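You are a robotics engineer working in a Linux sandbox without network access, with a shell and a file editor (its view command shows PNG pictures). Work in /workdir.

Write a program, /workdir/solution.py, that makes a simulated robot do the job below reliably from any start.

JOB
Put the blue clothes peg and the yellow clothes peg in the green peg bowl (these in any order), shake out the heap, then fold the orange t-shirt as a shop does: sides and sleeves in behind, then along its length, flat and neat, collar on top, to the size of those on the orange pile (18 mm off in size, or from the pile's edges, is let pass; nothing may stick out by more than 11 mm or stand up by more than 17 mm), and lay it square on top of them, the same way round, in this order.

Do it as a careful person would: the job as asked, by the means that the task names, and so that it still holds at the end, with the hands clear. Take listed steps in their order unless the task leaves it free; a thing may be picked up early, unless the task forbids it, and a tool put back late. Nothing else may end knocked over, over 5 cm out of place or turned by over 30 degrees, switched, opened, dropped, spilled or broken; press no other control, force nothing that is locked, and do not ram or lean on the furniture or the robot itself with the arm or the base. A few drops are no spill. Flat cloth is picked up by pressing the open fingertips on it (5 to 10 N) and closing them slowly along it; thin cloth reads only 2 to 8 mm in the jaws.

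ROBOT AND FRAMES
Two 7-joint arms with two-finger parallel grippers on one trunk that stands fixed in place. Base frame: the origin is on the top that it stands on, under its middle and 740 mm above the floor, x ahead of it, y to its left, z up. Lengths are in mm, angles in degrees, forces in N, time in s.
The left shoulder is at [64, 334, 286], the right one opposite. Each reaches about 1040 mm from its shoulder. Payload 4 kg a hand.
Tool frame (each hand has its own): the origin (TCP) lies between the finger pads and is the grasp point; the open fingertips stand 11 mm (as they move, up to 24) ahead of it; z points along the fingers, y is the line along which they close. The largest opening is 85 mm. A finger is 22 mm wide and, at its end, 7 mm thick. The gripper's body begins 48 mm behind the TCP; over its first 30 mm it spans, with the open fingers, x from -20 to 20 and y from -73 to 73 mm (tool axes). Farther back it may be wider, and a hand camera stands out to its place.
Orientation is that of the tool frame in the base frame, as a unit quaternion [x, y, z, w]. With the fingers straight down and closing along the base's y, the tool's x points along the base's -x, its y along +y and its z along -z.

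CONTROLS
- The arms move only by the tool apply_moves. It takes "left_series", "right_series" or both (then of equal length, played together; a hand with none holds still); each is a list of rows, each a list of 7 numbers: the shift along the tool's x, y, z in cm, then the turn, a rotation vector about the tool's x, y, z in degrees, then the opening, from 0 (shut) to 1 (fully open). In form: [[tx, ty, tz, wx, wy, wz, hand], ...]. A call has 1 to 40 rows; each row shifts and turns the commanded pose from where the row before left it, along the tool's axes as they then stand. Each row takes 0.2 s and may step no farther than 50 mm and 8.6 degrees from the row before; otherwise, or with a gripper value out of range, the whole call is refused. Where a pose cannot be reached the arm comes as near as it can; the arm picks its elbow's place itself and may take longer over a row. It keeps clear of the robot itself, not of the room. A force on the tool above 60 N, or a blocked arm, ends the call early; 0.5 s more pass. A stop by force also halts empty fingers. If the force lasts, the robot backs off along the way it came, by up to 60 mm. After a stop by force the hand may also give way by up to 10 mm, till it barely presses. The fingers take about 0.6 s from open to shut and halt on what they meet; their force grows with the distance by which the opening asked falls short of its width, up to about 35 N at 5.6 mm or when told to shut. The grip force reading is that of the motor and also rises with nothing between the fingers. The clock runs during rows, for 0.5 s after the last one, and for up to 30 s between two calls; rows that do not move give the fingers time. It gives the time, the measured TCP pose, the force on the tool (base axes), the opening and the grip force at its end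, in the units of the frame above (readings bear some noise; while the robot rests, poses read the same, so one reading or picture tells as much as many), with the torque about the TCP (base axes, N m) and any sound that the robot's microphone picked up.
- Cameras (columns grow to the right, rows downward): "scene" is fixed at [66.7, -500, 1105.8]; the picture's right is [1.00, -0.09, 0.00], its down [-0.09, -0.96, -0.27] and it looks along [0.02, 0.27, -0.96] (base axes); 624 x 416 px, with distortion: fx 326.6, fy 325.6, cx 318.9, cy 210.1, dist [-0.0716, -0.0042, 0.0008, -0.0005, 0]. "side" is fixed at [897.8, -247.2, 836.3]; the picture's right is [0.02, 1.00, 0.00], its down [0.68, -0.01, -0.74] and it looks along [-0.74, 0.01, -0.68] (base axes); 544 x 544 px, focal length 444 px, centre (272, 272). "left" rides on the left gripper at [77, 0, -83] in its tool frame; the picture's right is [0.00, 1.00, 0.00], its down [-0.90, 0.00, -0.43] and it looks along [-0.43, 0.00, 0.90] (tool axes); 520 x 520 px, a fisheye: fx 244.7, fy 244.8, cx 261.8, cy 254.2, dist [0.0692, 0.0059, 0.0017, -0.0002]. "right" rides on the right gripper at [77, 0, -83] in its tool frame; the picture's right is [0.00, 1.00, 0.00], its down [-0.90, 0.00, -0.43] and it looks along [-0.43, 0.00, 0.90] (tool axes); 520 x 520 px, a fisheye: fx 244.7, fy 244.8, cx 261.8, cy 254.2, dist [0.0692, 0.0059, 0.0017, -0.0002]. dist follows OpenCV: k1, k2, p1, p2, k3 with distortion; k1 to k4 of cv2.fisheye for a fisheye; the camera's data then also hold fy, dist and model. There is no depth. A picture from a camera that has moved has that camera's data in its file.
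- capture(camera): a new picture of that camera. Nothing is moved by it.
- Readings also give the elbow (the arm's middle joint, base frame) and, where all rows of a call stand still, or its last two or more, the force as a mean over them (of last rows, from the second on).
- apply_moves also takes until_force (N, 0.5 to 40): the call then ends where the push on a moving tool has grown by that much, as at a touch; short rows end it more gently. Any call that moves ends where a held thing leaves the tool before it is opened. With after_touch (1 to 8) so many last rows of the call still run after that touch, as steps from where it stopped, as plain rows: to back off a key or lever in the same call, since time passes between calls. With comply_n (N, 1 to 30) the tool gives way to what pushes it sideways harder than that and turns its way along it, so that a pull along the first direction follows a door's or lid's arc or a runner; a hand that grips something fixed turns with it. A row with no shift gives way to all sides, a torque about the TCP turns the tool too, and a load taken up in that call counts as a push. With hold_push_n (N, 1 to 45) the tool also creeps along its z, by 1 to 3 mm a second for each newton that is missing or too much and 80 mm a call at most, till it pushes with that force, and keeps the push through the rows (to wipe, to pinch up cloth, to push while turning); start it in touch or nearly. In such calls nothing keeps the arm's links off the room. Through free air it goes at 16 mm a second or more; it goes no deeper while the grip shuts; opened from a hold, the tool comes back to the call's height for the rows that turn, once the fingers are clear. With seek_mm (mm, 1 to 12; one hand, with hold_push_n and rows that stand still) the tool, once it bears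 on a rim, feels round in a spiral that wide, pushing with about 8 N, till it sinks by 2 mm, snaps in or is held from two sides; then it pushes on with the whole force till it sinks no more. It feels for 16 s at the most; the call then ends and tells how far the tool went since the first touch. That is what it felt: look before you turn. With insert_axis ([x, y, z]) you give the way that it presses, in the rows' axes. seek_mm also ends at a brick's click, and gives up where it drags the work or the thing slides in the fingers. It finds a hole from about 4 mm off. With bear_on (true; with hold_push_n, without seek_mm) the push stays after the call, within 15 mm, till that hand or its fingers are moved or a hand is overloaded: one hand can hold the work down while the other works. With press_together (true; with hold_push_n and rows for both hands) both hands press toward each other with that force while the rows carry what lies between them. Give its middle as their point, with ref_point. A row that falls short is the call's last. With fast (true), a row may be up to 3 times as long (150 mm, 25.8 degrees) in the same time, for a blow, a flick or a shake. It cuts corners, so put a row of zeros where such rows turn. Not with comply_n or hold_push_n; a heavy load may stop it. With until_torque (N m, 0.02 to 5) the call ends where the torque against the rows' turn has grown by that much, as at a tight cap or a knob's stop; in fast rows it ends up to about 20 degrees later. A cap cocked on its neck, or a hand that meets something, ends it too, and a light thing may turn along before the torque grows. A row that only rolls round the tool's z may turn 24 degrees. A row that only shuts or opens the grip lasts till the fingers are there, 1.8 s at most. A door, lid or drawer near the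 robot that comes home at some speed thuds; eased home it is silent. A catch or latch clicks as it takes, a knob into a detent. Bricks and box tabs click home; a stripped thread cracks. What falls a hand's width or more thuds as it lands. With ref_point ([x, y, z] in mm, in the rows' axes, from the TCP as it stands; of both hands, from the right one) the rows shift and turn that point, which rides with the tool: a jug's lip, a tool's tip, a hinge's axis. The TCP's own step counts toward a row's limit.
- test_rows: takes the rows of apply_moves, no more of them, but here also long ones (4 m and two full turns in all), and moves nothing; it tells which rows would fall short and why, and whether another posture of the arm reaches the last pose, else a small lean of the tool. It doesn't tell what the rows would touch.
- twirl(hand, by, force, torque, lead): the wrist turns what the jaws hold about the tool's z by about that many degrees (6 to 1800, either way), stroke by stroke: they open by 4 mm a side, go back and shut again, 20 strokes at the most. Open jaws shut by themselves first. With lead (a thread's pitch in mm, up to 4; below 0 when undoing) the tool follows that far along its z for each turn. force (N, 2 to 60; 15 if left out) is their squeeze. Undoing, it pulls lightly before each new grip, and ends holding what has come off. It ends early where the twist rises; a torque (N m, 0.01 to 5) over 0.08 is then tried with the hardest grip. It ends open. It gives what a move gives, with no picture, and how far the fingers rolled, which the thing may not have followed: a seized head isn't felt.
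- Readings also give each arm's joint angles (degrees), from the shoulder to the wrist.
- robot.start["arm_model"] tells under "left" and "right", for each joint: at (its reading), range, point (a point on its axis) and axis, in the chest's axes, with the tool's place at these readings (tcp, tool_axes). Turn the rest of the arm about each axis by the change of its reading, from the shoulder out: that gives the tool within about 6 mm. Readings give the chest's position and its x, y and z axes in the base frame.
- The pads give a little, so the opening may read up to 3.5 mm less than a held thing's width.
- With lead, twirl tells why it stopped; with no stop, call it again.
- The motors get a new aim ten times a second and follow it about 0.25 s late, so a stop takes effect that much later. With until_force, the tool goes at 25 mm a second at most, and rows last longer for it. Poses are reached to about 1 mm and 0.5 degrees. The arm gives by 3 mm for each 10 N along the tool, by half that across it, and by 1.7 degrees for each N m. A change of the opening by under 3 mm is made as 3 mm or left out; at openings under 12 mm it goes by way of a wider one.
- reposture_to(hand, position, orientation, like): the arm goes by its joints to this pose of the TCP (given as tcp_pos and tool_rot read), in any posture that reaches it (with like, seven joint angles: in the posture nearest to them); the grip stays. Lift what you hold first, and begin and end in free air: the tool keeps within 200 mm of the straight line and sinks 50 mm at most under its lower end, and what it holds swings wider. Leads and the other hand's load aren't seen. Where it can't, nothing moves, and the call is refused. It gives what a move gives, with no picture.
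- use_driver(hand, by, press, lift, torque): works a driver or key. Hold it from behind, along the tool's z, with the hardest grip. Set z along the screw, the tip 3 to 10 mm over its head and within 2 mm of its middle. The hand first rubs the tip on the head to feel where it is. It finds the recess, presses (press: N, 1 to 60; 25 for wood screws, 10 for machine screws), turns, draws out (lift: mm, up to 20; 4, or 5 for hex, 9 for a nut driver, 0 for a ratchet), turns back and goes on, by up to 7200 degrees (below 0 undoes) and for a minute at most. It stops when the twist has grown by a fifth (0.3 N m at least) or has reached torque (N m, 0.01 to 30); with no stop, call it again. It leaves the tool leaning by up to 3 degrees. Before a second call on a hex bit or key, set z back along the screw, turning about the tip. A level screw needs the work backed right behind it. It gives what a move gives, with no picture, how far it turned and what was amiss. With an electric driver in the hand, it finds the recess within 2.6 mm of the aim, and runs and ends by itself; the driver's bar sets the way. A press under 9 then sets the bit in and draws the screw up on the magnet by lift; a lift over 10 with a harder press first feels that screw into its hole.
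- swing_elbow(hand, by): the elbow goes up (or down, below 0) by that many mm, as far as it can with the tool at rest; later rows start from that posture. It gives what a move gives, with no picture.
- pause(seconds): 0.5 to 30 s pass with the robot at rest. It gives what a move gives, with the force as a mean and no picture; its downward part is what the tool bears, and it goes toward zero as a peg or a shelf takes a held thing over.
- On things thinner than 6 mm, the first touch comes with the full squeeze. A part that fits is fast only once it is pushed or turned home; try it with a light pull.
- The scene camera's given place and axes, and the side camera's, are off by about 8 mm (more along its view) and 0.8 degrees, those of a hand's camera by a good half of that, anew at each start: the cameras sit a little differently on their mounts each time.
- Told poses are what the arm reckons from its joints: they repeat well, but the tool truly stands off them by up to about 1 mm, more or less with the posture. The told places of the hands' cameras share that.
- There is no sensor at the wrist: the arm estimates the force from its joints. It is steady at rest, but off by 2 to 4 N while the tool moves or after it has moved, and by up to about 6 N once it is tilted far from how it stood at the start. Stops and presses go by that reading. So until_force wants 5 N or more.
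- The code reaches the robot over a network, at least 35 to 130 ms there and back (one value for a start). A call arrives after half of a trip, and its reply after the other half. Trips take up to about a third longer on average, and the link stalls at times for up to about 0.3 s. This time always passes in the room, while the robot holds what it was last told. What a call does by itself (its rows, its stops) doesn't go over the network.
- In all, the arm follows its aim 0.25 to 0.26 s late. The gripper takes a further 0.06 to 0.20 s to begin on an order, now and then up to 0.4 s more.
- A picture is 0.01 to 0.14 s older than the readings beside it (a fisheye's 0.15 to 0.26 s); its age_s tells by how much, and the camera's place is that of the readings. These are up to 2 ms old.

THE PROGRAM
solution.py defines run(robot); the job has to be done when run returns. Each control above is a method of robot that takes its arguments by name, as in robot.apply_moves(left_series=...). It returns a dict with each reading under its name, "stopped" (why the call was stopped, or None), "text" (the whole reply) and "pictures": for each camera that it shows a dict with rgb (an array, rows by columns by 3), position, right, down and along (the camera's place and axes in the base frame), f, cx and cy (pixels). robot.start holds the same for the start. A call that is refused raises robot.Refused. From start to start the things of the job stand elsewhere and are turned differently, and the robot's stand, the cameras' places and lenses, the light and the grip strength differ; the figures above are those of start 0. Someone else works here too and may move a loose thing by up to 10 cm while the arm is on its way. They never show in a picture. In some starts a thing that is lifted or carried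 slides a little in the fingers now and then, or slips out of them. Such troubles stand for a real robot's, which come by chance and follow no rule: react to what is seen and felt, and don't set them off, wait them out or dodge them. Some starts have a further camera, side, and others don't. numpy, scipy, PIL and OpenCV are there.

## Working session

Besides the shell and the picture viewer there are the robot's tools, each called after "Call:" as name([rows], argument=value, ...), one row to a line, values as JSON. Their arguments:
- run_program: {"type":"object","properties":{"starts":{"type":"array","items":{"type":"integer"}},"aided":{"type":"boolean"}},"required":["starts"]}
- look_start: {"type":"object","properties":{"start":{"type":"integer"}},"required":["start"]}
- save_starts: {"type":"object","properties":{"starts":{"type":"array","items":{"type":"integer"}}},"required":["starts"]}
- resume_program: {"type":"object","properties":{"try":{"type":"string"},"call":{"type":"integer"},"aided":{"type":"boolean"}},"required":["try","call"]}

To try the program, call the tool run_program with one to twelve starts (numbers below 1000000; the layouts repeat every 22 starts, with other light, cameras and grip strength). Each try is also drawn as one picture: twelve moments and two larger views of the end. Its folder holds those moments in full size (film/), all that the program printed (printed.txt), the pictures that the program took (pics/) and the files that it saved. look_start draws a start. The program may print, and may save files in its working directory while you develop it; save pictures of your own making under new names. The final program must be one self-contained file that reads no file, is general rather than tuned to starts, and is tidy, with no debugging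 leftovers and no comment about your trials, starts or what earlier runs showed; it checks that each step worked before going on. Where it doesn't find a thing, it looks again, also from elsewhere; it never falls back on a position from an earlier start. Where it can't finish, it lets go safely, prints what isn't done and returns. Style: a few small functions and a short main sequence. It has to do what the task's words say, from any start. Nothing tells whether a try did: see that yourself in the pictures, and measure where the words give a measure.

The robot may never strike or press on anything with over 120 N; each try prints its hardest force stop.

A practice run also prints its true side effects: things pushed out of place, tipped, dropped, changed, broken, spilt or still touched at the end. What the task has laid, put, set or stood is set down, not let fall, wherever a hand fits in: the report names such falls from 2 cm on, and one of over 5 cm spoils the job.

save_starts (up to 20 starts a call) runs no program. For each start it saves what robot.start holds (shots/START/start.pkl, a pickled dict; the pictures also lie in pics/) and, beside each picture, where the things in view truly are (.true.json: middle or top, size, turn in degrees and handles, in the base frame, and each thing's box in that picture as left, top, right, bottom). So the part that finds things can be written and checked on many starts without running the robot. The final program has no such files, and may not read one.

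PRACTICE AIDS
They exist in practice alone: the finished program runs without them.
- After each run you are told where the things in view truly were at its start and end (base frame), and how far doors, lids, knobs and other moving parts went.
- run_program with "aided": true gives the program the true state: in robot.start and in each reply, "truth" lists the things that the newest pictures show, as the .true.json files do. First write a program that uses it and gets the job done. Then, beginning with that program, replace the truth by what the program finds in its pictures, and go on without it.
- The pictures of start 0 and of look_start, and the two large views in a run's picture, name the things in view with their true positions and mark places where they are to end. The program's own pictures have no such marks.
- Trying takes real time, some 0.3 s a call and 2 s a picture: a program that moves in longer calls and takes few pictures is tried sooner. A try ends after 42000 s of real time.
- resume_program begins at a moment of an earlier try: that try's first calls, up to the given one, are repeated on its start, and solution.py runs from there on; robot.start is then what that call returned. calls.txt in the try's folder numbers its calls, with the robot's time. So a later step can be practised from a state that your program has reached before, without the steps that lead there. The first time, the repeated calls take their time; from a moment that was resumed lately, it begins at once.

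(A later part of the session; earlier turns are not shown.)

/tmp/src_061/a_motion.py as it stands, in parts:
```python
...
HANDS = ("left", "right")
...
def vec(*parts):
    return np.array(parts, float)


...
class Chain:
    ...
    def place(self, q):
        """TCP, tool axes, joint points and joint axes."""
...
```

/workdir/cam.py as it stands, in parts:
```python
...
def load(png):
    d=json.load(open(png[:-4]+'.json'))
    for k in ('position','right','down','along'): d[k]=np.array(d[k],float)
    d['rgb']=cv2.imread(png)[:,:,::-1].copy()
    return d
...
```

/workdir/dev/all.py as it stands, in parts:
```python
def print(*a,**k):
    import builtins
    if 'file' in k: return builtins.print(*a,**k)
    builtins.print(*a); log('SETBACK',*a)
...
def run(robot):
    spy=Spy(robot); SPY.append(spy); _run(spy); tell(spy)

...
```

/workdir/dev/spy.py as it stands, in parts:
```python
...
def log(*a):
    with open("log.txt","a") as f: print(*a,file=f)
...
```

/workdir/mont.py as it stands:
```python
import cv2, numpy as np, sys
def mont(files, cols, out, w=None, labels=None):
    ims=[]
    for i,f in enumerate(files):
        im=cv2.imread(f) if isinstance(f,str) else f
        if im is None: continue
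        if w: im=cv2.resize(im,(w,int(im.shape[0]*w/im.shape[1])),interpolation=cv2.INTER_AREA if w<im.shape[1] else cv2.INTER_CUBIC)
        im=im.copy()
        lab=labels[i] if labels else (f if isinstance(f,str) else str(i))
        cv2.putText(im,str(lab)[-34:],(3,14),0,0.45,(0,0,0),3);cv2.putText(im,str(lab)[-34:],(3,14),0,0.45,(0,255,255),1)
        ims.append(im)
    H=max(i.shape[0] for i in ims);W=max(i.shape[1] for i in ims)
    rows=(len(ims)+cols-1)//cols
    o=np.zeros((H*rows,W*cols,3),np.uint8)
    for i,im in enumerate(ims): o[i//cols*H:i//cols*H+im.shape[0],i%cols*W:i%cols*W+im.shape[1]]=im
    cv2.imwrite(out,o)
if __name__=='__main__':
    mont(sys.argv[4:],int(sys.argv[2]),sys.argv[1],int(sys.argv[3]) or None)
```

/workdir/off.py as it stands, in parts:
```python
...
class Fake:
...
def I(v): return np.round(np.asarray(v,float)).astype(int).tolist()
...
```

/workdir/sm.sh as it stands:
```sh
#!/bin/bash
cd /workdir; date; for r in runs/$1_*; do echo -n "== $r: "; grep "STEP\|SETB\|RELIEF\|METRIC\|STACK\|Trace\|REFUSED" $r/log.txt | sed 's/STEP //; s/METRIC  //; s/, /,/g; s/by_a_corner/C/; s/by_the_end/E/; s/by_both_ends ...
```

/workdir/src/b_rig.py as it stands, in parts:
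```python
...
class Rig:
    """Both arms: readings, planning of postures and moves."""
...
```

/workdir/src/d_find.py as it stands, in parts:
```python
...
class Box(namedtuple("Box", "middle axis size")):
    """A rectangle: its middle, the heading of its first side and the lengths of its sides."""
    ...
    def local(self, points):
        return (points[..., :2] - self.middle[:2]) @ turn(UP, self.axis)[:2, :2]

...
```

Call:
run_program(starts=[25,26,28,31,36,37], aided=true)

```text
start 25: the program ran to its end; ended at 540 s after 291 calls; force stops 0; side effects: none; picture: runs/078_start25/film.png
truly, at the start (base frame, mm): blue clothes peg middle [390.0, 4.0, 20.0], turned 75.0 degrees; green peg bowl middle [271.0, 10.0, 32.0], turned 87.0 degrees; yellow clothes peg middle [469.0, 14.0, 20.0], turned 67.0 degrees; orange t-shirt middle [88.0, -721.0, 35.0], its own corners (two of the hem, then the upper outer ends) [[162.0, -751.0, 2.0], [83.0, -745.0, 2.0], [103.0, -621.0, 1.0], [122.0, -809.0, 3.0]], the middle of its top edge [16.0, -643.0, 2.0], 18% lying open; folded orange t-shirt middle [346.0, -186.0, 43.0], turned 88.0 degrees; shirt board middle [344.0, -118.0, 6.0], turned 87.0 degrees; folded orange t-shirt middle [340.0, -192.0, 22.0], turned 86.0 degrees
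truly, at the end (base frame, mm): blue clothes peg middle [247.0, 10.0, 28.0], turned 89.0 degrees; green peg bowl middle [259.0, 10.0, 32.0], turned 90.0 degrees; yellow clothes peg middle [270.0, 10.0, 27.0], turned 93.0 degrees; orange t-shirt middle [345.0, -190.0, 66.0], its own corners (two of the hem, then the upper outer ends) [[223.0, -220.0, 68.0], [235.0, -128.0, 65.0], [320.0, -199.0, 78.0], [298.0, -183.0, 69.0]], the middle of its top edge [226.0, -185.0, 66.0], 28% lying open; folded orange t-shirt middle [338.0, -188.0, 43.0], turned 88.0 degrees; folded orange t-shirt middle [332.0, -194.0, 22.0], turned 86.0 degrees; shirt board middle [336.0, -120.0, 6.0], turned 87.0 degrees

start 26: the program ran to its end; ended at 1323 s after 715 calls; force stops 0; side effects: none; picture: runs/078_start26/film.png
truly, at the start (base frame, mm): blue clothes peg middle [375.0, 100.0, 20.0], turned 78.0 degrees; green peg bowl middle [255.0, 100.0, 32.0], turned 90.0 degrees; yellow clothes peg middle [438.0, 124.0, 20.0], turned -43.0 degrees; orange t-shirt middle [84.0, -629.0, 35.0], its own corners (two of the hem, then the upper outer ends) [[162.0, -648.0, 2.0], [83.0, -653.0, 2.0], [85.0, -528.0, 1.0], [130.0, -711.0, 3.0]], the middle of its top edge [1.0, -562.0, 2.0], 18% lying open; folded orange t-shirt middle [340.0, -92.0, 43.0], turned 91.0 degrees; folded orange t-shirt middle [335.0, -98.0, 22.0], turned 89.0 degrees; shirt board middle [335.0, -25.0, 6.0], turned 90.0 degrees
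truly, at the end (base frame, mm): blue clothes peg middle [241.0, 97.0, 27.0], turned 92.0 degrees; green peg bowl middle [251.0, 97.0, 32.0], turned 92.0 degrees; yellow clothes peg middle [264.0, 97.0, 28.0], turned -91.0 degrees; orange t-shirt middle [345.0, -97.0, 66.0], its own corners (two of the hem, then the upper outer ends) [[221.0, -142.0, 62.0], [226.0, -35.0, 61.0], [298.0, -126.0, 67.0], [291.0, -98.0, 59.0]], the middle of its top edge [225.0, -101.0, 60.0], 28% lying open; folded orange t-shirt middle [340.0, -94.0, 43.0], turned 91.0 degrees; folded orange t-shirt middle [335.0, -100.0, 22.0], turned 89.0 degrees; shirt board middle [335.0, -27.0, 6.0], turned 90.0 degrees
Taking the peg anew: the yellow peg is not in the jaws
Folding anew: the front of the shirt lies askew or in a pleat
Taking the shirt anew: a place is out of reach
Taking the shirt anew: a place is out of reach

start 28: the program ran to its end; ended at 730 s after 404 calls; force stops 0; side effects: none; picture: runs/078_start28/film.png
truly, at the start (base frame, mm): blue clothes peg middle [406.0, 39.0, 20.0], turned 75.0 degrees; green peg bowl middle [286.0, 45.0, 32.0], turned 87.0 degrees; yellow clothes peg middle [481.0, 56.0, 20.0], turned 99.0 degrees; orange t-shirt middle [78.0, -630.0, 35.0], its own corners (two of the hem, then the upper outer ends) [[156.0, -613.0, 2.0], [88.0, -653.0, 2.0], [34.0, -540.0, 1.0], [156.0, -683.0, 3.0]], the middle of its top edge [-26.0, -607.0, 2.0], 18% lying open; folded orange t-shirt middle [363.0, -151.0, 43.0], turned 89.0 degrees; shirt board middle [361.0, -84.0, 6.0], turned 87.0 degrees; folded orange t-shirt middle [357.0, -157.0, 22.0], turned 86.0 degrees
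truly, at the end (base frame, mm): blue clothes peg middle [264.0, 43.0, 28.0], turned 86.0 degrees; green peg bowl middle [276.0, 42.0, 32.0], turned 88.0 degrees; yellow clothes peg middle [288.0, 42.0, 28.0], turned 90.0 degrees; orange t-shirt middle [363.0, -158.0, 67.0], its own corners (two of the hem, then the upper outer ends) [[255.0, -238.0, 71.0], [247.0, -98.0, 71.0], [312.0, -180.0, 74.0], [316.0, -156.0, 60.0]], the middle of its top edge [252.0, -145.0, 72.0], 28% lying open; folded orange t-shirt middle [354.0, -154.0, 43.0], turned 89.0 degrees; folded orange t-shirt middle [348.0, -160.0, 22.0], turned 86.0 degrees; shirt board middle [352.0, -87.0, 6.0], turned 87.0 degrees
truly, parts that move: light switch rocker turns from -7 (shut) to 7 (open) degrees: 7 at the start, 7 to 7 on the way, 7 at the end
Taking the peg anew: the yellow peg is not in the jaws
Taking the shirt anew: a place is out of reach
Taking the shirt anew: a place is out of reach

start 31: the program ran to its end; ended at 525 s after 296 calls; force stops 0; side effects: none; picture: runs/078_start31/film.png
truly, at the start (base frame, mm): blue clothes peg middle [359.0, 105.0, 20.0], turned 86.0 degrees; green peg bowl middle [231.0, 100.0, 32.0], turned -120.0 degrees; yellow clothes peg middle [419.0, 113.0, 20.0], turned 110.0 degrees; orange t-shirt middle [128.0, -570.0, 35.0], its own corners (two of the hem, then the upper outer ends) [[202.0, -601.0, 2.0], [123.0, -593.0, 2.0], [145.0, -470.0, 1.0], [161.0, -658.0, 3.0]], the middle of its top edge [58.0, -490.0, 2.0], 18% lying open; folded orange t-shirt middle [351.0, -90.0, 43.0], turned 99.0 degrees; folded orange t-shirt middle [346.0, -97.0, 22.0], turned 96.0 degrees; shirt board middle [337.0, -24.0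, 6.0], turned 98.0 degrees
truly, at the end (base frame, mm): blue clothes peg middle [220.0, 111.0, 28.0], turned 89.0 degrees; green peg bowl middle [233.0, 111.0, 32.0], turned -120.0 degrees; yellow clothes peg middle [246.0, 111.0, 28.0], turned 93.0 degrees; orange t-shirt middle [359.0, -81.0, 66.0], its own corners (two of the hem, then the upper outer ends) [[238.0, -136.0, 63.0], [243.0, -69.0, 74.0], [323.0, -116.0, 68.0], [306.0, -77.0, 67.0]], the middle of its top edge [240.0, -92.0, 74.0], 28% lying open; folded orange t-shirt middle [355.0, -80.0, 43.0], turned 99.0 degrees; shirt board middle [341.0, -14.0, 6.0], turned 98.0 degrees; folded orange t-shirt middle [350.0, -87.0, 22.0], turned 96.0 degrees

start 36: the program ran to its end; ended at 1652 s after 902 calls; force stops 0; side effects: class tee is still touched; picture: runs/078_start36/film.png
truly, at the start (base frame, mm): blue clothes peg middle [244.0, 76.0, 20.0], turned -144.0 degrees; green peg bowl middle [142.0, 63.0, 32.0], turned 93.0 degrees; yellow clothes peg middle [322.0, 72.0, 20.0], turned 105.0 degrees; orange t-shirt middle [35.0, -627.0, 35.0], its own corners (two of the hem, then the upper outer ends) [[114.0, -616.0, 2.0], [44.0, -650.0, 1.0], [-2.0, -533.0, 1.0], [109.0, -686.0, 3.0]], the middle of its top edge [-67.0, -596.0, 2.0], 18% lying open; folded orange t-shirt middle [237.0, -124.0, 43.0], turned 94.0 degrees; folded orange t-shirt middle [232.0, -131.0, 22.0], turned 91.0 degrees; shirt board middle [228.0, -58.0, 6.0], turned 93.0 degrees
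truly, at the end (base frame, mm): blue clothes peg middle [149.0, 85.0, 27.0], turned -86.0 degrees; green peg bowl middle [160.0, 86.0, 32.0], turned 90.0 degrees; yellow clothes peg middle [170.0, 86.0, 27.0], turned 93.0 degrees; orange t-shirt middle [195.0, -271.0, 28.0], its own corners (two of the hem, then the upper outer ends) [[295.0, -228.0, 11.0], [324.0, -299.0, 6.0], [175.0, -398.0, 1.0], [132.0, -231.0, 5.0]], the middle of its top edge [200.0, -247.0, 58.0], 20% lying open; folded orange t-shirt middle [251.0, -97.0, 43.0], turned 93.0 degrees; folded orange t-shirt middle [246.0, -104.0, 22.0], turned 90.0 degrees; shirt board middle [245.0, -36.0, 6.0], turned 92.0 degrees
Taking the shirt anew: the shirt is not in the jaws
Not done: the shirt is not folded neatly on the pile (the board does not slide to its place).

start 37: the program ran to its end; ended at 1522 s after 740 calls; force stops 0; side effects: none; picture: runs/078_start37/film.png
truly, at the start (base frame, mm): blue clothes peg middle [198.0, 256.0, 20.0], turned 124.0 degrees; green peg bowl middle [115.0, 170.0, 32.0], turned 136.0 degrees; yellow clothes peg middle [240.0, 300.0, 20.0], turned 148.0 degrees; orange t-shirt middle [589.0, -372.0, 35.0], its own corners (two of the hem, then the upper outer ends) [[633.0, -306.0, 2.0], [611.0, -382.0, 2.0], [494.0, -336.0, 1.0], [681.0, -357.0, 3.0]], the middle of its top edge [497.0, -427.0, 2.0], 18% lying open; folded orange t-shirt middle [313.0, 98.0, 43.0], turned 137.0 degrees; folded orange t-shirt middle [313.0, 90.0, 22.0], turned 135.0 degrees; shirt board middle [261.0, 141.0, 6.0], turned 136.0 degrees
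truly, at the end (base frame, mm): blue clothes peg middle [112.0, 169.0, 26.0], turned -105.0 degrees; green peg bowl middle [116.0, 169.0, 32.0], turned 136.0 degrees; yellow clothes peg middle [129.0, 167.0, 27.0], turned -104.0 degrees; orange t-shirt middle [590.0, -399.0, 2.0], its own corners (two of the hem, then the upper outer ends) [[502.0, -344.0, 2.0], [518.0, -115.0, 8.0], [661.0, -458.0, 23.0], [636.0, -485.0, -134.0]], the middle of its top edge [680.0, -539.0, -33.0], 35% lying open; folded orange t-shirt middle [311.0, 98.0, 43.0], turned 136.0 degrees; shirt board middle [262.0, 140.0, 6.0], turned 136.0 degrees; folded orange t-shirt middle [311.0, 89.0, 22.0], turned 133.0 degrees
truly, parts that move: light switch rocker turns from -7 (shut) to 7 (open) degrees: 7 at the start, 7 to 7 on the way, 7 at the end
Taking the shirt anew: a place is out of reach
Taking the shirt anew: a place is out of reach
Taking the shirt anew: stopped in row 10 (right hand): the arm was blocked (upper arm on something outside); the commanded pose is now the measured one
Not done: the shirt is not folded neatly on the pile (stopped in row 5 (right hand): the arm was blocked (upper arm on something outside); the commanded pose is now the measured one).
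```

```bash
cd /workdir && ./sm.sh 078 | sed 's/RELIEF [0-9]* /R/g; s/fold \S* w [0-9]* loose \S* w [0-9]* //g'
```

```text
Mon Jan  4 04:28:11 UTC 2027
== runs/078_start25: peg peg pb pb C D S H tuck tuck lay 211 reposture_to REFUSED it found no way there; nothing moved  R[74,75,80,86,90,92] [444,211,92] hem [[-115,-41],[-105,55]] neck [-112,-5] top 95.0 STACK off [[5,2],[-4,-12],[9,14]] out [7,8] nudge R[71,74,80,87,92,104] [444,214,104] hem [[-115,-35],[-105,56]] neck [-111,-1] top 95.0 STACK off [[5,2],[-4,-4],[9,6]] out [8,4] pat R[72,74,78,87,90,92] [245,394,92] hem [[-116,-35],[-106,56]] neck [-112,-1] top 95.0 STACK off [[5,4],[-4,-4],[9,8]] out [8,5] pat R[72,74,80,84,89,89] [306,268,89] hem [[-116,-35],[-106,57]] neck [-112,-1] top 90.0 STACK off [[3,2],[-4,-4],[7,6]] out [9,5] pb pb 
== runs/078_start26: peg peg SETBACK Taking the peg anew: the yellow peg is not in the jaws peg pb pb C D S H tuck tuck lay  R[72,74,83,93,98,99] [296,259,99] hem [[-112,-35],[-120,50]] neck [-118,5] top 99.0 STACK off [[5,3],[-5,-11],[11,14]] out [9,10] nudge R[71,74,81,93,98,98] [348,246,98] hem [[-112,-34],[-120,51]] neck [-117,6] top 100.0 STACK off [[5,3],[-5,-5],[11,8]] out [10,8] pat SETBACK Folding anew: the front of the shirt lies askew or in a pleat clear_pile R[72,74,81,90,93,93] [292,259,93] hem [[-110,-35],[-119,50]] neck [-117,5] top 94.0 C E E D S C E E D S H SETBACK Taking the shirt anew: a place is out of reach H SETBACK Taking the shirt anew: a place is out of reach C E E D S H tuck tuck lay  R[64,72,79,85,87,87] [389,210,87] hem [[-121,-46],[-113,61]] neck [-116,-5] top 89.0 STACK off [[1,3],[-7,-7],[9,10]] out [7,4] pb pb 
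== runs/078_start28: peg peg SETBACK Taking the peg anew: the yellow peg is not in the jaws peg pb pb C D S H SETBACK Taking the shirt anew: a place is out of reach H SETBACK Taking the shirt anew: a place is out of reach C D S H H tuck tuck lay  R[71,74,80,86,91,112] [318,387,112] hem [[-92,-96],[-108,54]] neck [-101,5] top 91.0 STACK off [[6,7],[1,-12],[5,19]] out [10,9] nudge R[73,74,80,86,94,94] [275,210,94] hem [[-96,-89],[-108,54]] neck [-101,6] top 94.0 STACK off [[6,7],[3,-6],[3,13]] out [9,8] pat R[71,74,80,86,86,112] [300,394,112] hem [[-98,-89],[-109,53]] neck [-102,6] top 88.0 STACK off [[6,7],[1,-10],[5,17]] out [10,9] nudge R[71,73,80,86,86,88] [333,289,88] hem [[-98,-86],[-109,53]] neck [-103,7] top 88.0 STACK off [[6,7],[1,-8],[5,15]] out [10,8] pb pb 
== runs/078_start31: peg peg pb pb C D S H tuck tuck lay  R[69,71,77,83,89,89] [386,211,89] hem [[-123,-44],[-110,28]] neck [-116,6] top 90.0 STACK off [[3,11],[-5,-11],[8,22]] out [7,11] nudge R[66,71,78,84,87,95] [322,211,95] hem [[-123,-44],[-110,27]] neck [-116,5] top 90.0 STACK off [[3,5],[-5,-11],[8,15]] out [5,10] nudge R[66,71,78,84,90,90] [357,215,90] hem [[-123,-41],[-110,27]] neck [-116,5] top 91.0 STACK off [[3,5],[-5,-3],[8,8]] out [7,6] pat R[68,69,77,83,86,92] [442,213,92] hem [[-123,-41],[-110,27]] neck [-116,5] top 88.0 STACK off [[3,5],[-5,-9],[8,13]] out [6,10] nudge R[68,71,78,83,86,86] [273,217,86] hem [[-124,-39],[-110,27]] neck [-116,4] top 88.0 STACK off [[3,5],[-5,-1],[8,6]] out [7,6] pb pb 
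== runs/078_start36: peg peg pb pb C E E D S C E D S C E E D H H C E E D H H C E E D S C SETBACK Taking the shirt anew: the shirt is not in the jaws C E E D S C E D S pb pb pb pb pb SETBACK Not done: the shirt is not folded neatly on the pile (the board does not slide to its place). 
== runs/078_start37: peg 23 reposture_to REFUSED it found no way there; nothing moved peg C D S H H C D S H H C E E D S C E D S SETBACK Taking the shirt anew: a place is out of reach C D S SETBACK Taking the shirt anew: a place is out of reach C D S H C D S C D S C D SETBACK Taking the shirt anew: stopped in row 10 (right hand): the arm was blocked (upper arm on something outside); the commanded pose is now the measured one SETBACK Not done: the shirt is not folded neatly on the pile (stopped in row 5 (right hand): the arm was blocked (upper arm on something outside); the commanded pose is now the measured one). 
```

View /workdir/pics/t.png

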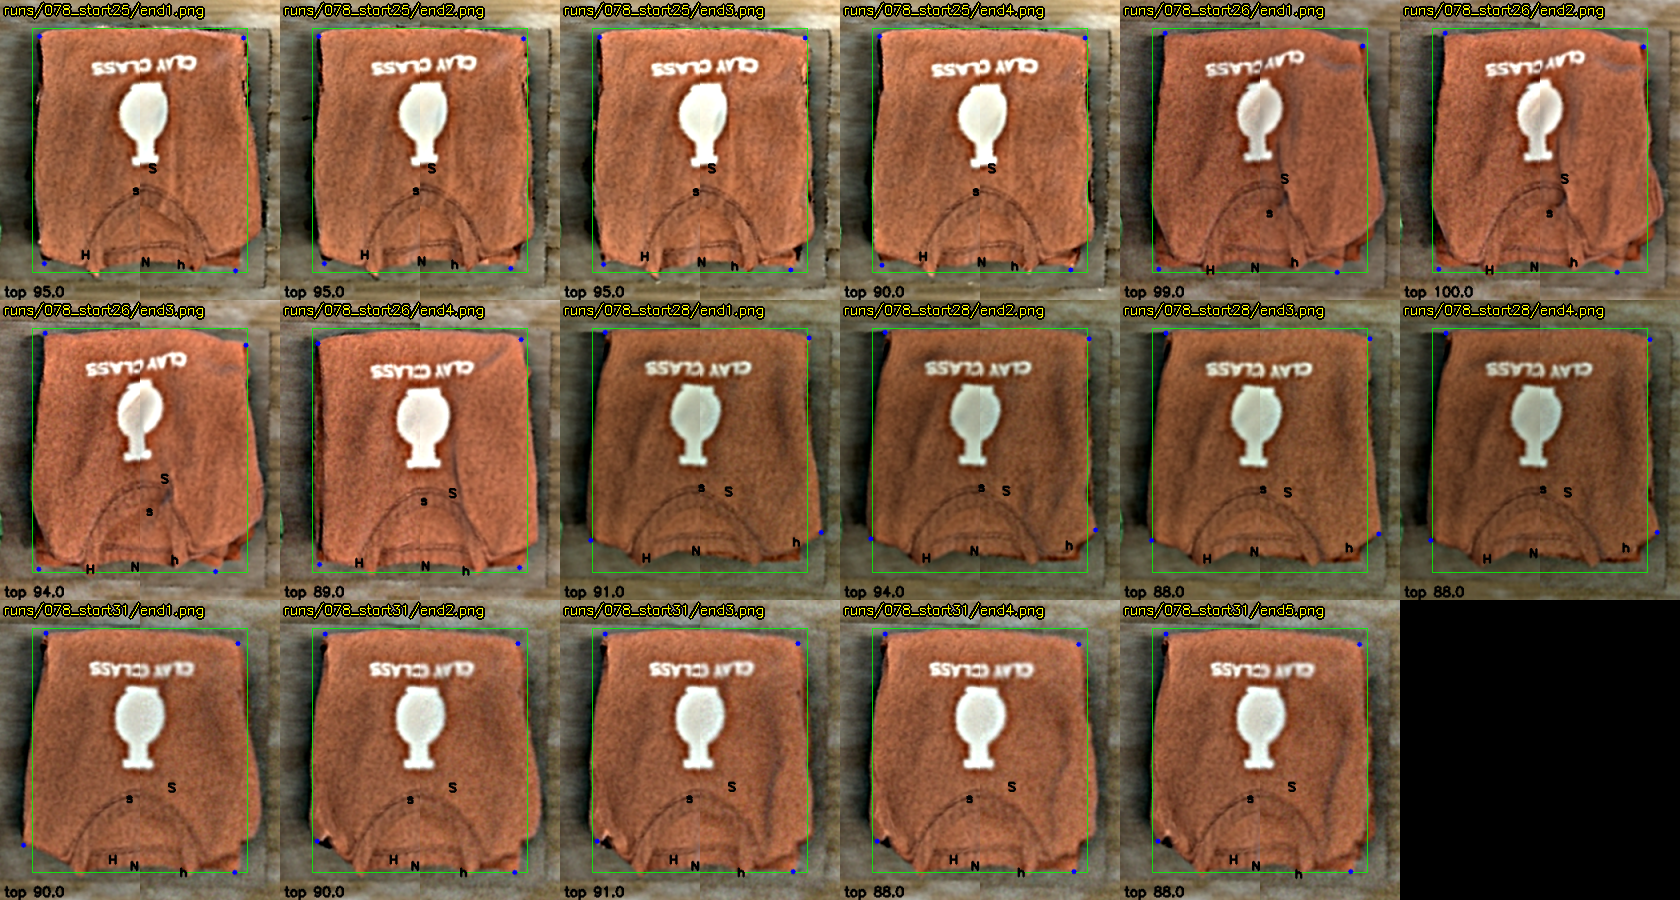

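```bash
cd /workdir && cat > vm.py <<'E'
import sys,glob,cv2,numpy as np
# vm.py out cols scale run[:a-b] ...
out,cols,sc=sys.argv[1],int(sys.argv[2]),float(sys.argv[3]); ims=[]
for a in sys.argv[4:]:
    r,_,s=a.partition(':'); F=sorted(glob.glob(f'/workdir/runs/{r}/v[0-9]*.png'))
    if s: F=sum([F[int(p.split('-')[0])-1:int(p.split('-')[-1])] for p in s.split(',')],[])
    for f in F:
        im=cv2.imread(f); t=str(np.load(f.replace('/v','/m')[:-3]+'npz')['text']).split()
        im=cv2.resize(im[:345,110:650],None,fx=sc,fy=sc,interpolation=cv2.INTER_AREA)
        k=t.index('hem'); lab=f"{r[9:]}.{f[-6:-4]} {dict(_corner='C',the_end='E',th_ends='D',sleeves='S',the_hem='H').get(t[0],t[0][:4])} {t[k+1]}"
        cv2.putText(im,lab,(2,12),0,.45,(0,0,0),3); cv2.putText(im,lab,(2,12),0,.45,(255,255,255),1); ims.append(im)
ims+=[ims[0]*0]*(-len(ims)%cols)
cv2.imwrite(out,np.vstack([np.hstack(ims[i:i+cols]) for i in range(0,len(ims),cols)]))
E
python3 vm.py pics/t.png 6 0.5 078_start36:1-36; python3 vm.py pics/u.png 6 0.5 078_start37:1-36; grep BENCH runs/078_*/log.txt
```

```text
runs/078_start25/log.txt:BENCH [345, 149, 0] 90.0 502.0 pile [347, 309, 46] ax0.0 [231, 208]
runs/078_start26/log.txt:BENCH [345, 147, 0] 90.0 502.0 pile [340, 307, 49] ax0.0 [229, 206]
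runs/078_start28/log.txt:BENCH [345, 148, 0] 90.0 500.0 pile [365, 308, 51] ax0.0 [228, 204]
runs/078_start31/log.txt:BENCH [345, 148, 0] 90.0 498.0 pile [348, 308, 48] ax0.0 [230, 206]
runs/078_start36/log.txt:BENCH [257, 151, 0] 94.50148364975172 352.0 pile [322, 311, 48] ax0.0 [230, 206]
runs/078_start37/log.txt:BENCH [533, -88, 0] 79.75517831212723 670 pile [313, 98, 42] ax45.8 [232, 209]
```

View /workdir/pics/t.png

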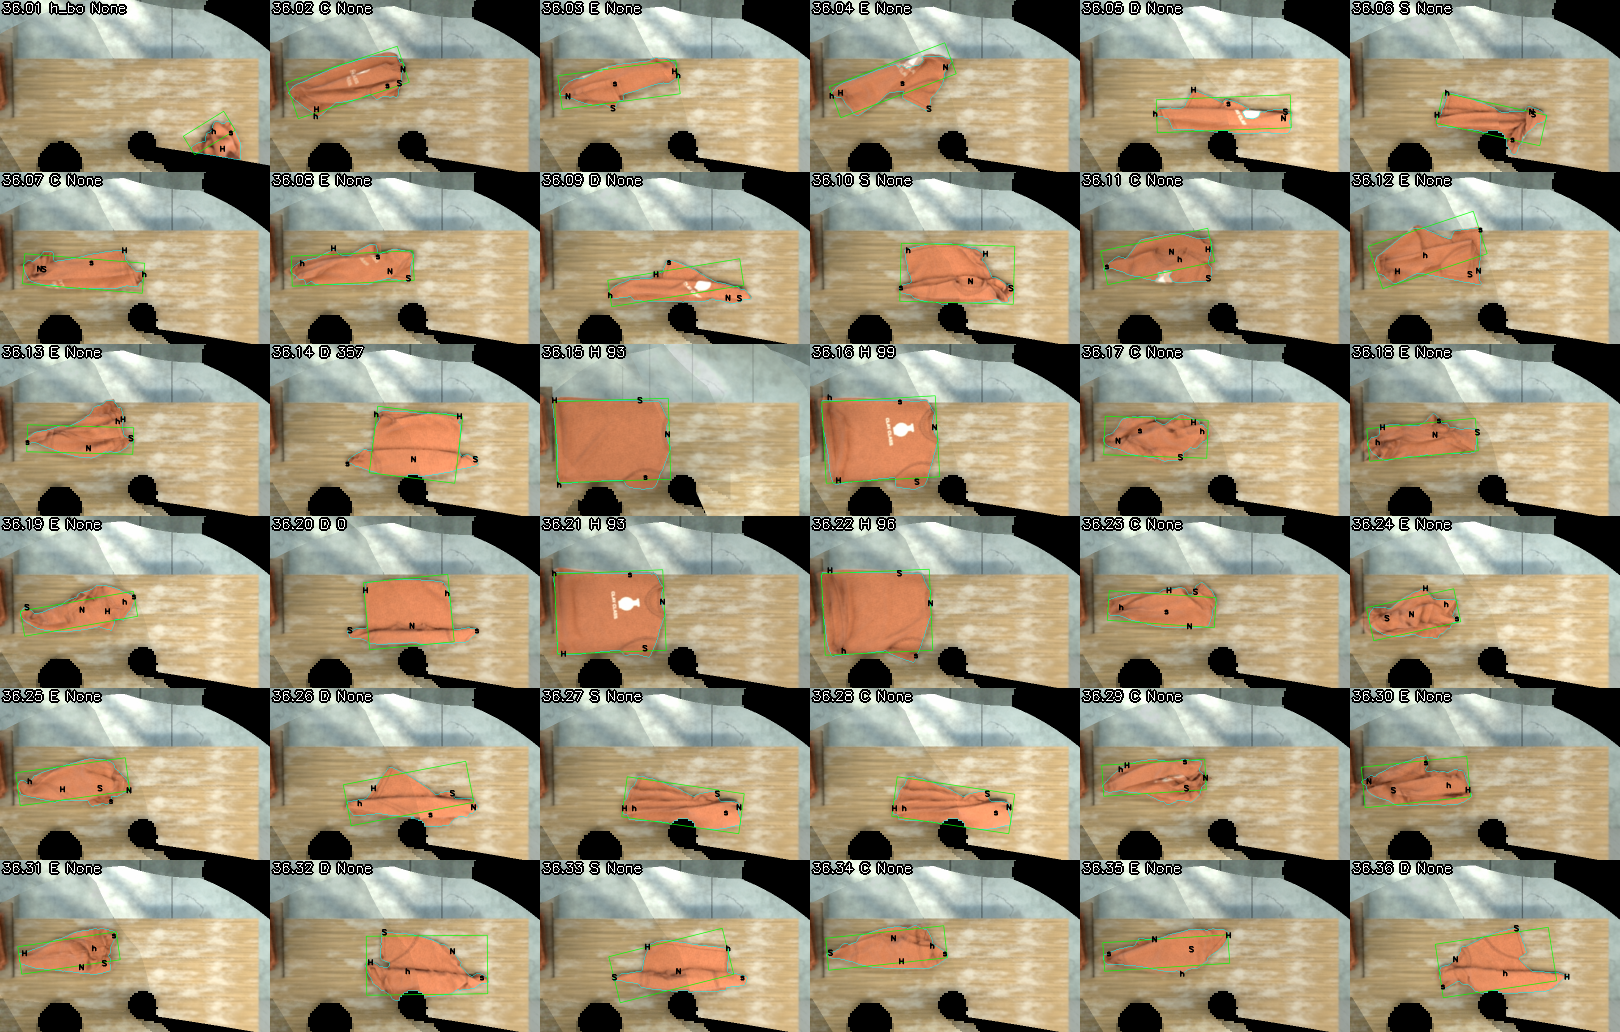

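View /workdir/pics/u.png

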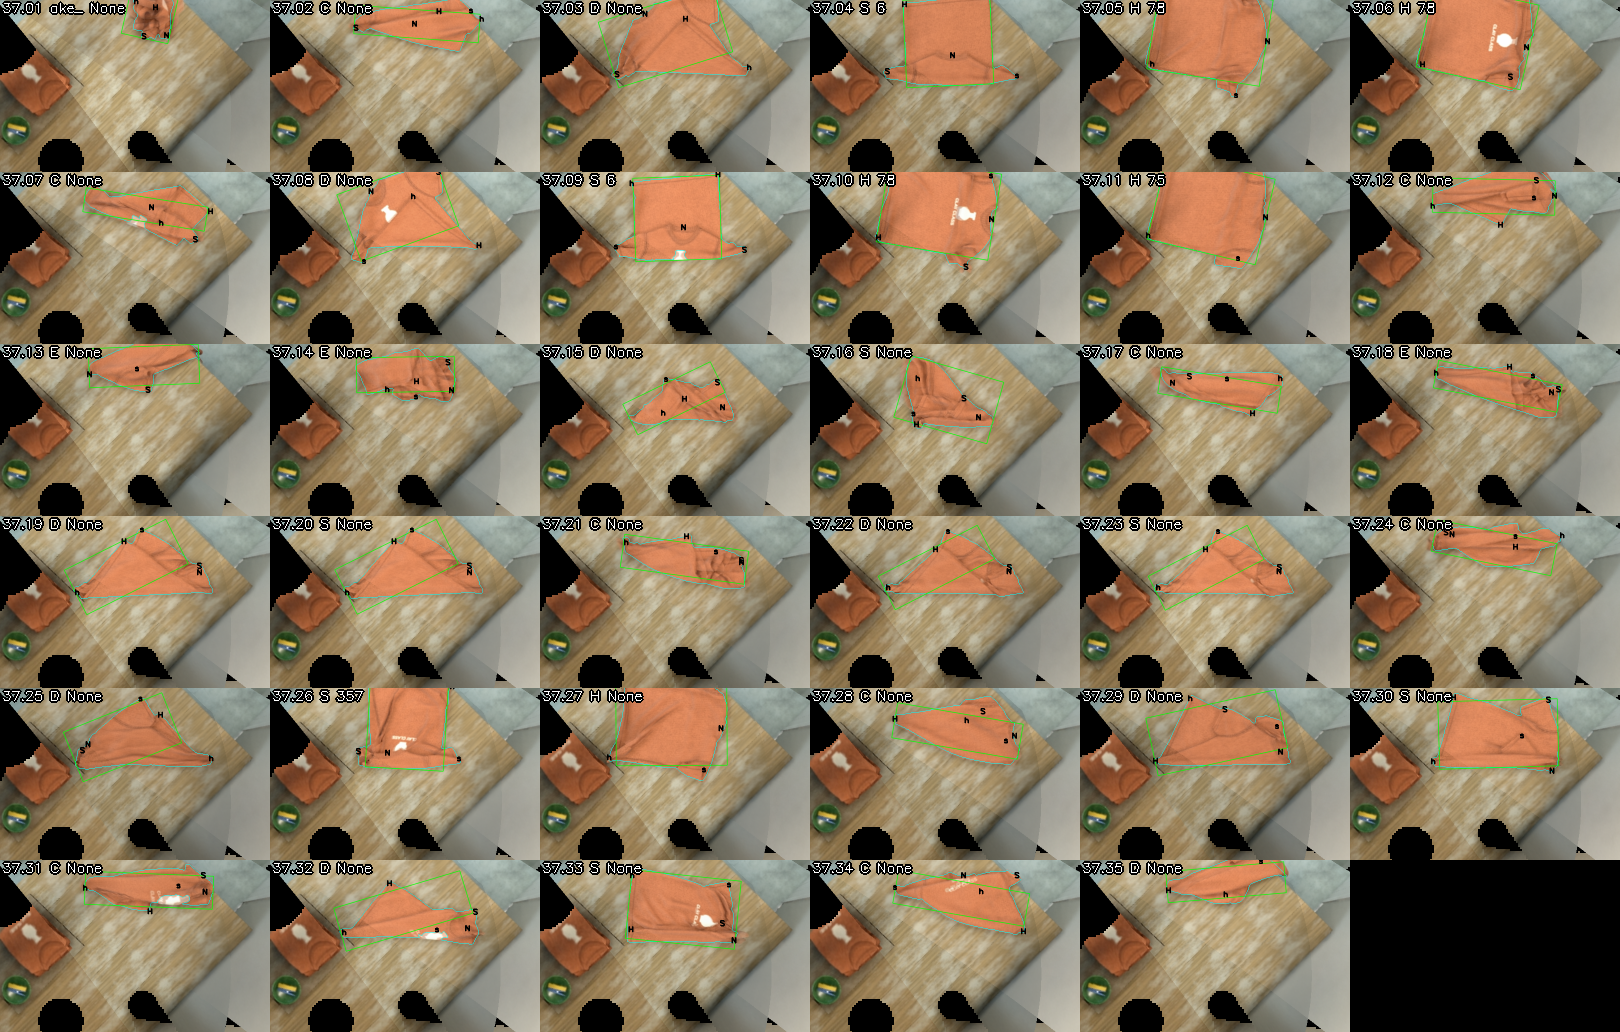

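```bash
cd /workdir && grep "^SHIRT" runs/078_start36/log.txt | sed -n '15p;16p;21p;22p'; grep "^SHIRT" runs/078_start37/log.txt | sed -n '5p;6p;10p;11p'; cat > vz.py <<'E'
import sys,glob,cv2,numpy as np
out,cols=sys.argv[1],int(sys.argv[2]); ims=[]
for a in sys.argv[3:]:
    r,_,s=a.partition(':')
    for k in s.split(','):
        f=f'/workdir/runs/{r}/v{int(k):02d}.png'; im=cv2.imread(f); m=np.load(f.replace('/v','/m')[:-3]+'npz')['mask'][::-1,::-1][110:480,150:830]
        y,x=np.argwhere(m).mean(0); im=cv2.resize(cv2.getRectSubPix(im,(310,260),(x,y)),None,fx=1.2,fy=1.2,interpolation=cv2.INTER_CUBIC).astype(np.float32)
        im=(im+1.5*(im-cv2.GaussianBlur(im,(0,0),8))).clip(0,255).astype(np.uint8)
        cv2.putText(im,f'{r[9:]}.{k}',(2,12),0,.45,(0,0,0),3); cv2.putText(im,f'{r[9:]}.{k}',(2,12),0,.45,(255,255,255),1); ims.append(im)
ims+=[ims[0]*0]*(-len(ims)%cols)
cv2.imwrite(out,np.vstack([np.hstack(ims[i:i+cols]) for i in range(0,len(ims),cols)]))
E
python3 vz.py pics/t.png 4 078_start36:15,16,21,22 078_start37:5,6,10,11 078_start26:17,18 078_start28:4,10; for r in 26 28; do grep -B14 "SETBACK Taking the shirt anew: a place" runs/078_start$r/log.txt | grep "plan\|SHIRT" | head -14 | cut -c1-30 | tr '\n' ' '; echo; done
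```

```text
SHIRT 93 [253, -52, 0] ax-88.2 [455, 325] print 0.0 
SHIRT 99 [257, -44, 0] ax-86.8 [454, 325] print 3760.0 [81, 33]
SHIRT 93 [255, -42, 0] ax-87.7 [435, 322] print 3368.0 [69, 30]
SHIRT 96 [254, -30, 0] ax-87.4 [432, 325] print 0.0 
SHIRT 78 [501, -280, 0] ax-98.9 [457, 349] print 0.0 
SHIRT 78 [496, -272, 0] ax-102.7 [426, 348] print 3356.0 [109, 6]
SHIRT 78 [495, -277, 0] ax-99.4 [451, 350] print 3600.0 [100, -7]
SHIRT 75 [490, -286, 0] ax-103.2 [444, 351] print 0.0 
SHIRT 258 [319, -320, 0] ax84.    plan left room -23.91 way [    plan right room -1.85 way [    plan left room -10.11 way [    plan right room -6.08 way [    plan left room -23.91 way [    plan right room -2.10 way [    plan left room -7.63 way []    plan right room -1.82 way [    plan left room -29.36 way [    plan right room -19.04 way     plan left room -18.91 way [    plan right room -6.75 way [ SHIRT 258 [319, -319, 0] ax84. 
SHIRT 264 [311, -341, 0] ax83.    plan left room -23.77 way [    plan right room -1.75 way [    plan left room -15.99 way [    plan right room -6.41 way [    plan left room -23.77 way [    plan right room -2.59 way [    plan left room -15.99 way [    plan right room -1.81 way [    plan left room -29.82 way [    plan right room -20.89 way     plan left room -23.50 way [    plan right room -7.26 way [ SHIRT 264 [311, -341, 0] ax83. 
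```

View /workdir/pics/t.png

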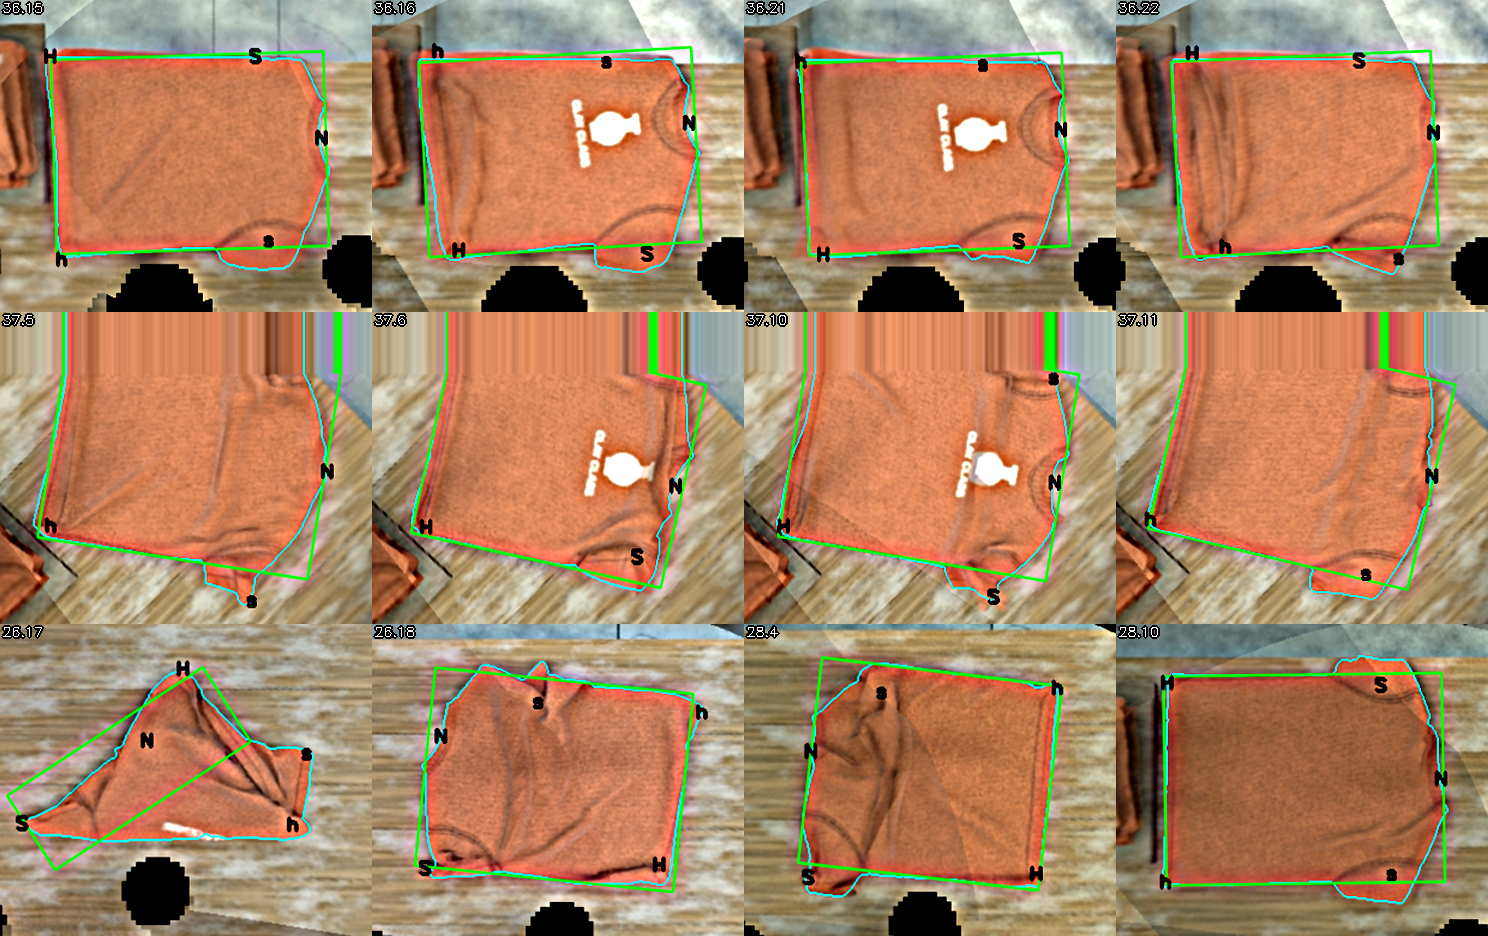

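```bash
cd /workdir && grep -B7 -A1 "blocked (upper arm on something outside); the c [LR]" runs/078_start37/log.txt | grep -v "  T \|plan" | cut -c1-260; cat runs/078_start37/table.json; echo; for r in 37 36 31; do echo == $r; awk '/STEP by_the_hem/{n++} n==1' runs/078_start$r/log.txt | awk '/SHIRT/{exit}1' | grep -v "plan\|captu\|pause" | tail -n +6 | head -18 | tail -12 | sed 's/ open.*//; s/ F\[[^]]*\]//g' | cut -c1-200; done
```

```text
717 [1473|7326] apply   L[658,-34,421] o4.1 F[2,0,-3] q[40,34,14,48,-3,68,-122] R[661,-620,423] o2.9 F[2,1,-1] q[-34,39,-17,34,6,87,114]
718 [1474|7335] apply   L[660,-36,351] o4.1 F[1,2,-4] q[41,38,15,51,-3,66,-122] R[664,-620,354] o2.9 F[1,3,-1] q[-36,42,-17,40,4,83,114]
719 [1477|7358] apply  stopped in row 10 (right hand): the arm was blocked (upper arm on something outside); the  L[408,-38,100] o4.1 F[-1,1,-3] q[54,37,10,96,-5,43,-134] R[412,-618,106] o2.9 F[1,2,0] q[-51,33,-15,104,9,42,122]
SETBACK Taking the shirt anew: stopped in row 10 (right hand): the arm was blocked (upper arm on something outside); the commanded pose is now the measured one
720 [1479|7374] apply  stopped in row 6 (right hand): the arm was blocked (upper arm on something outside); the c L[412,-41,184] o50.5 F[2,2,5] q[55,30,11,91,-4,54,-134]
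--
733 [1507|7517] apply   L[396,-97,400] o49.9 F[-1,3,-1] q[47,25,-8,58,4,87,-2]
734 [1509|7519] apply   R[377,-555,401] o49.9 F[2,0,0] q[-50,13,-20,76,4,94,-4]
735 [1512|7520] repos   L[288,247,400] o49.9 F[-1,1,-2] q[10,-8,-8,96,-1,94,2]
736 [1512|7521] apply   L[289,247,399] o49.9 F[0,1,-1] q[10,-8,-8,96,-1,94,2]
737 [1518|7524] repos  stopped (right hand): the arm was blocked; the commanded pose is now the measured one R[491,-174,437] o49.9 F[1,-3,-1] q[3,-7,-2,105,-31,47,-32]
738 [1520|7525] apply  stopped in row 5 (right hand): the arm was blocked (upper arm on something outside); the c R[432,-156,425] o49.9 F[2,-2,0] q[6,-8,-2,103,-26,58,-16]
739 [1521|7526] apply   L[289,247,399] o49.9 F[0,1,-2] q[10,-8,-8,96,-1,94,2]
[[214.59478759765625, -71.41650390625, 0.0], 45.78482437133789, [812.59765625, 1220.78271484375]]
== 37
127 [252|1095] apply   L[614,-147,28] o2.9 q[32,71,-20,39,12,64,-136] R[640,-465,27] o2.9 q[-25,58,-24,71,25,56,91]
      T [[645,-481,2],[615,-146,11],[353,-70,11],[341,-595,19]] neck [433,-330,6]
128 [256|1133] apply   L[634,-340,521] o2.9 q[24,54,-64,40,40,31,-35] R[324,-297,534] o2.9 q[-41,-20,-41,79,4,98,-15]
      T [[306,-306,511],[641,-354,519],[669,-391,158],[297,-294,142]] neck [507,-348,63]
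129 [258|1147] apply  stopped in row 6 (left hand): the force on the tool changed by as much as was asked; the c L[647,-345,521] o2.9 q[26,56,-66,34,38,34,-30] R[309,-295,534] o2.9 q[-39,-22,-39,80,3,
      T [[306,-302,507],[654,-359,519],[672,-382,158],[301,-326,143]] neck [501,-356,67]
130 [259|1159] apply   L[642,-341,523] o2.9 q[25,55,-66,36,38,33,-32] R[318,-298,537] o2.9 q[-40,-20,-40,79,4,98,-14]
      T [[314,-305,510],[650,-355,520],[676,-379,158],[307,-322,144]] neck [503,-356,67]
131 [262|1181] apply   L[642,-341,523] o2.9 q[25,55,-65,37,37,33,-31] R[318,-298,538] o2.9 q[-40,-20,-40,78,4,99,-15]
      T [[314,-305,511],[649,-355,521],[672,-405,159],[299,-365,151]] neck [496,-380,67]
132 [266|1215] apply   L[627,-435,349] o2.9 q[34,68,-59,35,40,23,-29] R[312,-385,360] o2.9 q[-35,5,-62,105,32,96,-41]
      T [[296,-398,341],[633,-449,346],[655,-492,4],[279,-445,9]] neck [476,-510,4]
== 36
364 [670|3529] apply   L[356,-208,25] o40.0 q[54,59,-15,67,15,56,22] R[344,-510,25] o40.8 q[-38,35,-7,127,14,19,-74]
365 [671|3541] apply   L[354,-209,27] o4.0 q[54,58,-15,67,15,56,22] R[342,-510,27] o4.0 q[-38,34,-8,128,14,19,-74]
      T [[362,-194,1],[342,-515,8],[179,-583,8],[162,-72,7]] neck [177,-334,12]
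366 [675|3592] apply   L[123,-99,533] o4.0 q[67,2,-14,68,-1,85,-85] R[417,-84,534] o3.6 q[17,13,-48,59,36,103,-54]
      T [[109,-104,506],[429,-85,520],[447,-77,151],[127,-81,164]] neck [259,-136,90]
367 [677|3610] apply  stopped in row 6 (right hand): the force on the tool changed by as much as was asked; the  L[104,-101,532] o4.0 q[68,2,-16,69,0,85,-89] R[437,-82,534] o3.6 q[18,15,-47,57,37,103,
      T [[90,-106,505],[449,-83,520],[460,-60,155],[105,-81,164]] neck [260,-110,95]
368 [679|3623] apply   L[112,-100,538] o4.0 q[67,2,-15,68,-1,86,-87] R[429,-82,538] o3.6 q[18,14,-47,57,37,103,-53]
      T [[98,-105,510],[442,-83,523],[453,-54,157],[107,-79,168]] neck [259,-116,97]
369 [681|3656] apply   L[112,-100,537] o4.0 q[64,2,-18,68,-1,86,-87] R[430,-82,538] o3.6 q[18,15,-48,57,37,103,-53]
      T [[98,-105,510],[442,-83,523],[436,-97,153],[126,-126,165]] neck [265,-167,99]
370 [683|3685] apply   L[120,-192,361] o4.0 q[64,7,-20,100,2,38,-90] R[444,-167,360] o3.6 q[18,29,-42,74,41,106,-53]
== 31
154 [270|1175] apply   L[428,-170,27] o3.6 q[44,60,-22,64,22,59,19] R[456,-483,27] o4.3 q[-36,42,-22,110,27,33,-89]
      T [[458,-488,3],[428,-163,6],[152,-82,14],[171,-605,11]] neck [247,-337,6]
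155 [274|1206] apply   L[186,-94,536] o3.3 q[62,4,-6,66,-9,88,-69] R[491,-99,536] o4.0 q[23,19,-30,48,32,103,-46]
      T [[505,-100,517],[177,-103,516],[139,-84,153],[490,-13,151]] neck [334,-64,63]
156 [275|1223] apply  stopped in row 6 (right hand): the force on the tool changed by as much as was asked; the  L[169,-94,536] o3.3 q[63,3,-7,67,-7,87,-72] R[510,-99,536] o4.0 q[24,21,-30,44,32,104,-
      T [[523,-100,517],[160,-103,516],[144,-83,157],[528,-100,143]] neck [337,-108,67]
157 [276|1230] apply   L[176,-92,537] o3.3 q[62,3,-6,66,-9,87,-69] R[504,-101,537] o4.0 q[23,20,-30,46,32,102,-45]
      T [[517,-102,518],[167,-101,517],[146,-77,156],[523,-74,143]] neck [338,-101,66]
158 [279|1254] apply   L[177,-92,537] o3.3 q[59,3,-10,66,-8,88,-70] R[503,-100,537] o4.0 q[24,19,-28,47,31,102,-45]
      T [[517,-101,518],[167,-100,518],[159,-119,153],[506,-120,139]] neck [338,-136,66]
159 [281|1271] apply   L[178,-182,359] o3.3 q[62,8,-10,99,-14,41,-64] R[509,-186,360] o4.0 q[23,31,-25,67,39,102,-46]
      T [[516,-197,340],[169,-194,341],[158,-253,9],[497,-268,2]] neck [339,-354,2]
```

```bash
cd /workdir && cat > t29.py <<'E'
from off import *
import sys,re
for run in sys.argv[1:]:
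    rig=Rig(Fake(int(run.split('start')[1])%22)); T=json.load(open(f'runs/{run}/table.json')); tb=Box(vec(*T[0]),T[1],vec(*T[2])); out=[]
    for l in open(f'runs/{run}/log.txt'):
        for h,q in re.findall(r'([LR])\[\S+\] o\S+ F\S+ q(\[\S+\])',l):
            h={'L':'left','R':'right'}[h]; p=rig.chain[h].place(np.radians([json.loads(q)]))[2][0]
            a=tb.local(p[3]); out.append((round(a[0]+tb.size[0]/2),round(a[1]),round(p[3,2]),h[0],l.split()[0],'BLOCK' if 'blocked' in l else ''))
    out.sort(); print(run,I(tb.size),'foot',[round(tb.local(rig.chain[h].foot)[0]+tb.size[0]/2) for h in HANDS],[o for o in out[:40:8]],[o for o in out if o[-1]])
E
./py t29.py 061_start15 078_start37 078_start36 078_start28 078_start26; ls runs/078_start37/film; python3 mont.py pics/t.png 2 700 shots/15/pics/000_scene.png $(ls shots/15/pics/*side.png 2>/dev/null || ls shots/15/pics/*right.png)
```

```text
00_0s.png
01_81s.png
02_168s.png
03_259s.png
04_460s.png
05_638s.png
06_761s.png
07_958s.png
08_1176s.png
09_1296s.png
10_1414s.png
11_1522s.pngTraceback (most recent call last):
  File "/workdir/t29.py", line 4, in <module>
    rig=Rig(Fake(int(run.split('start')[1])%22)); T=json.load(open(f'runs/{run}/table.json')); tb=Box(vec(*T[0]),T[1],vec(*T[2])); out=[]
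                                                              ~~~~^^^^^^^^^^^^^^^^^^^^^^^^^^
FileNotFoundError: [Errno 2] No such file or directory: 'runs/061_start15/table.json'
```

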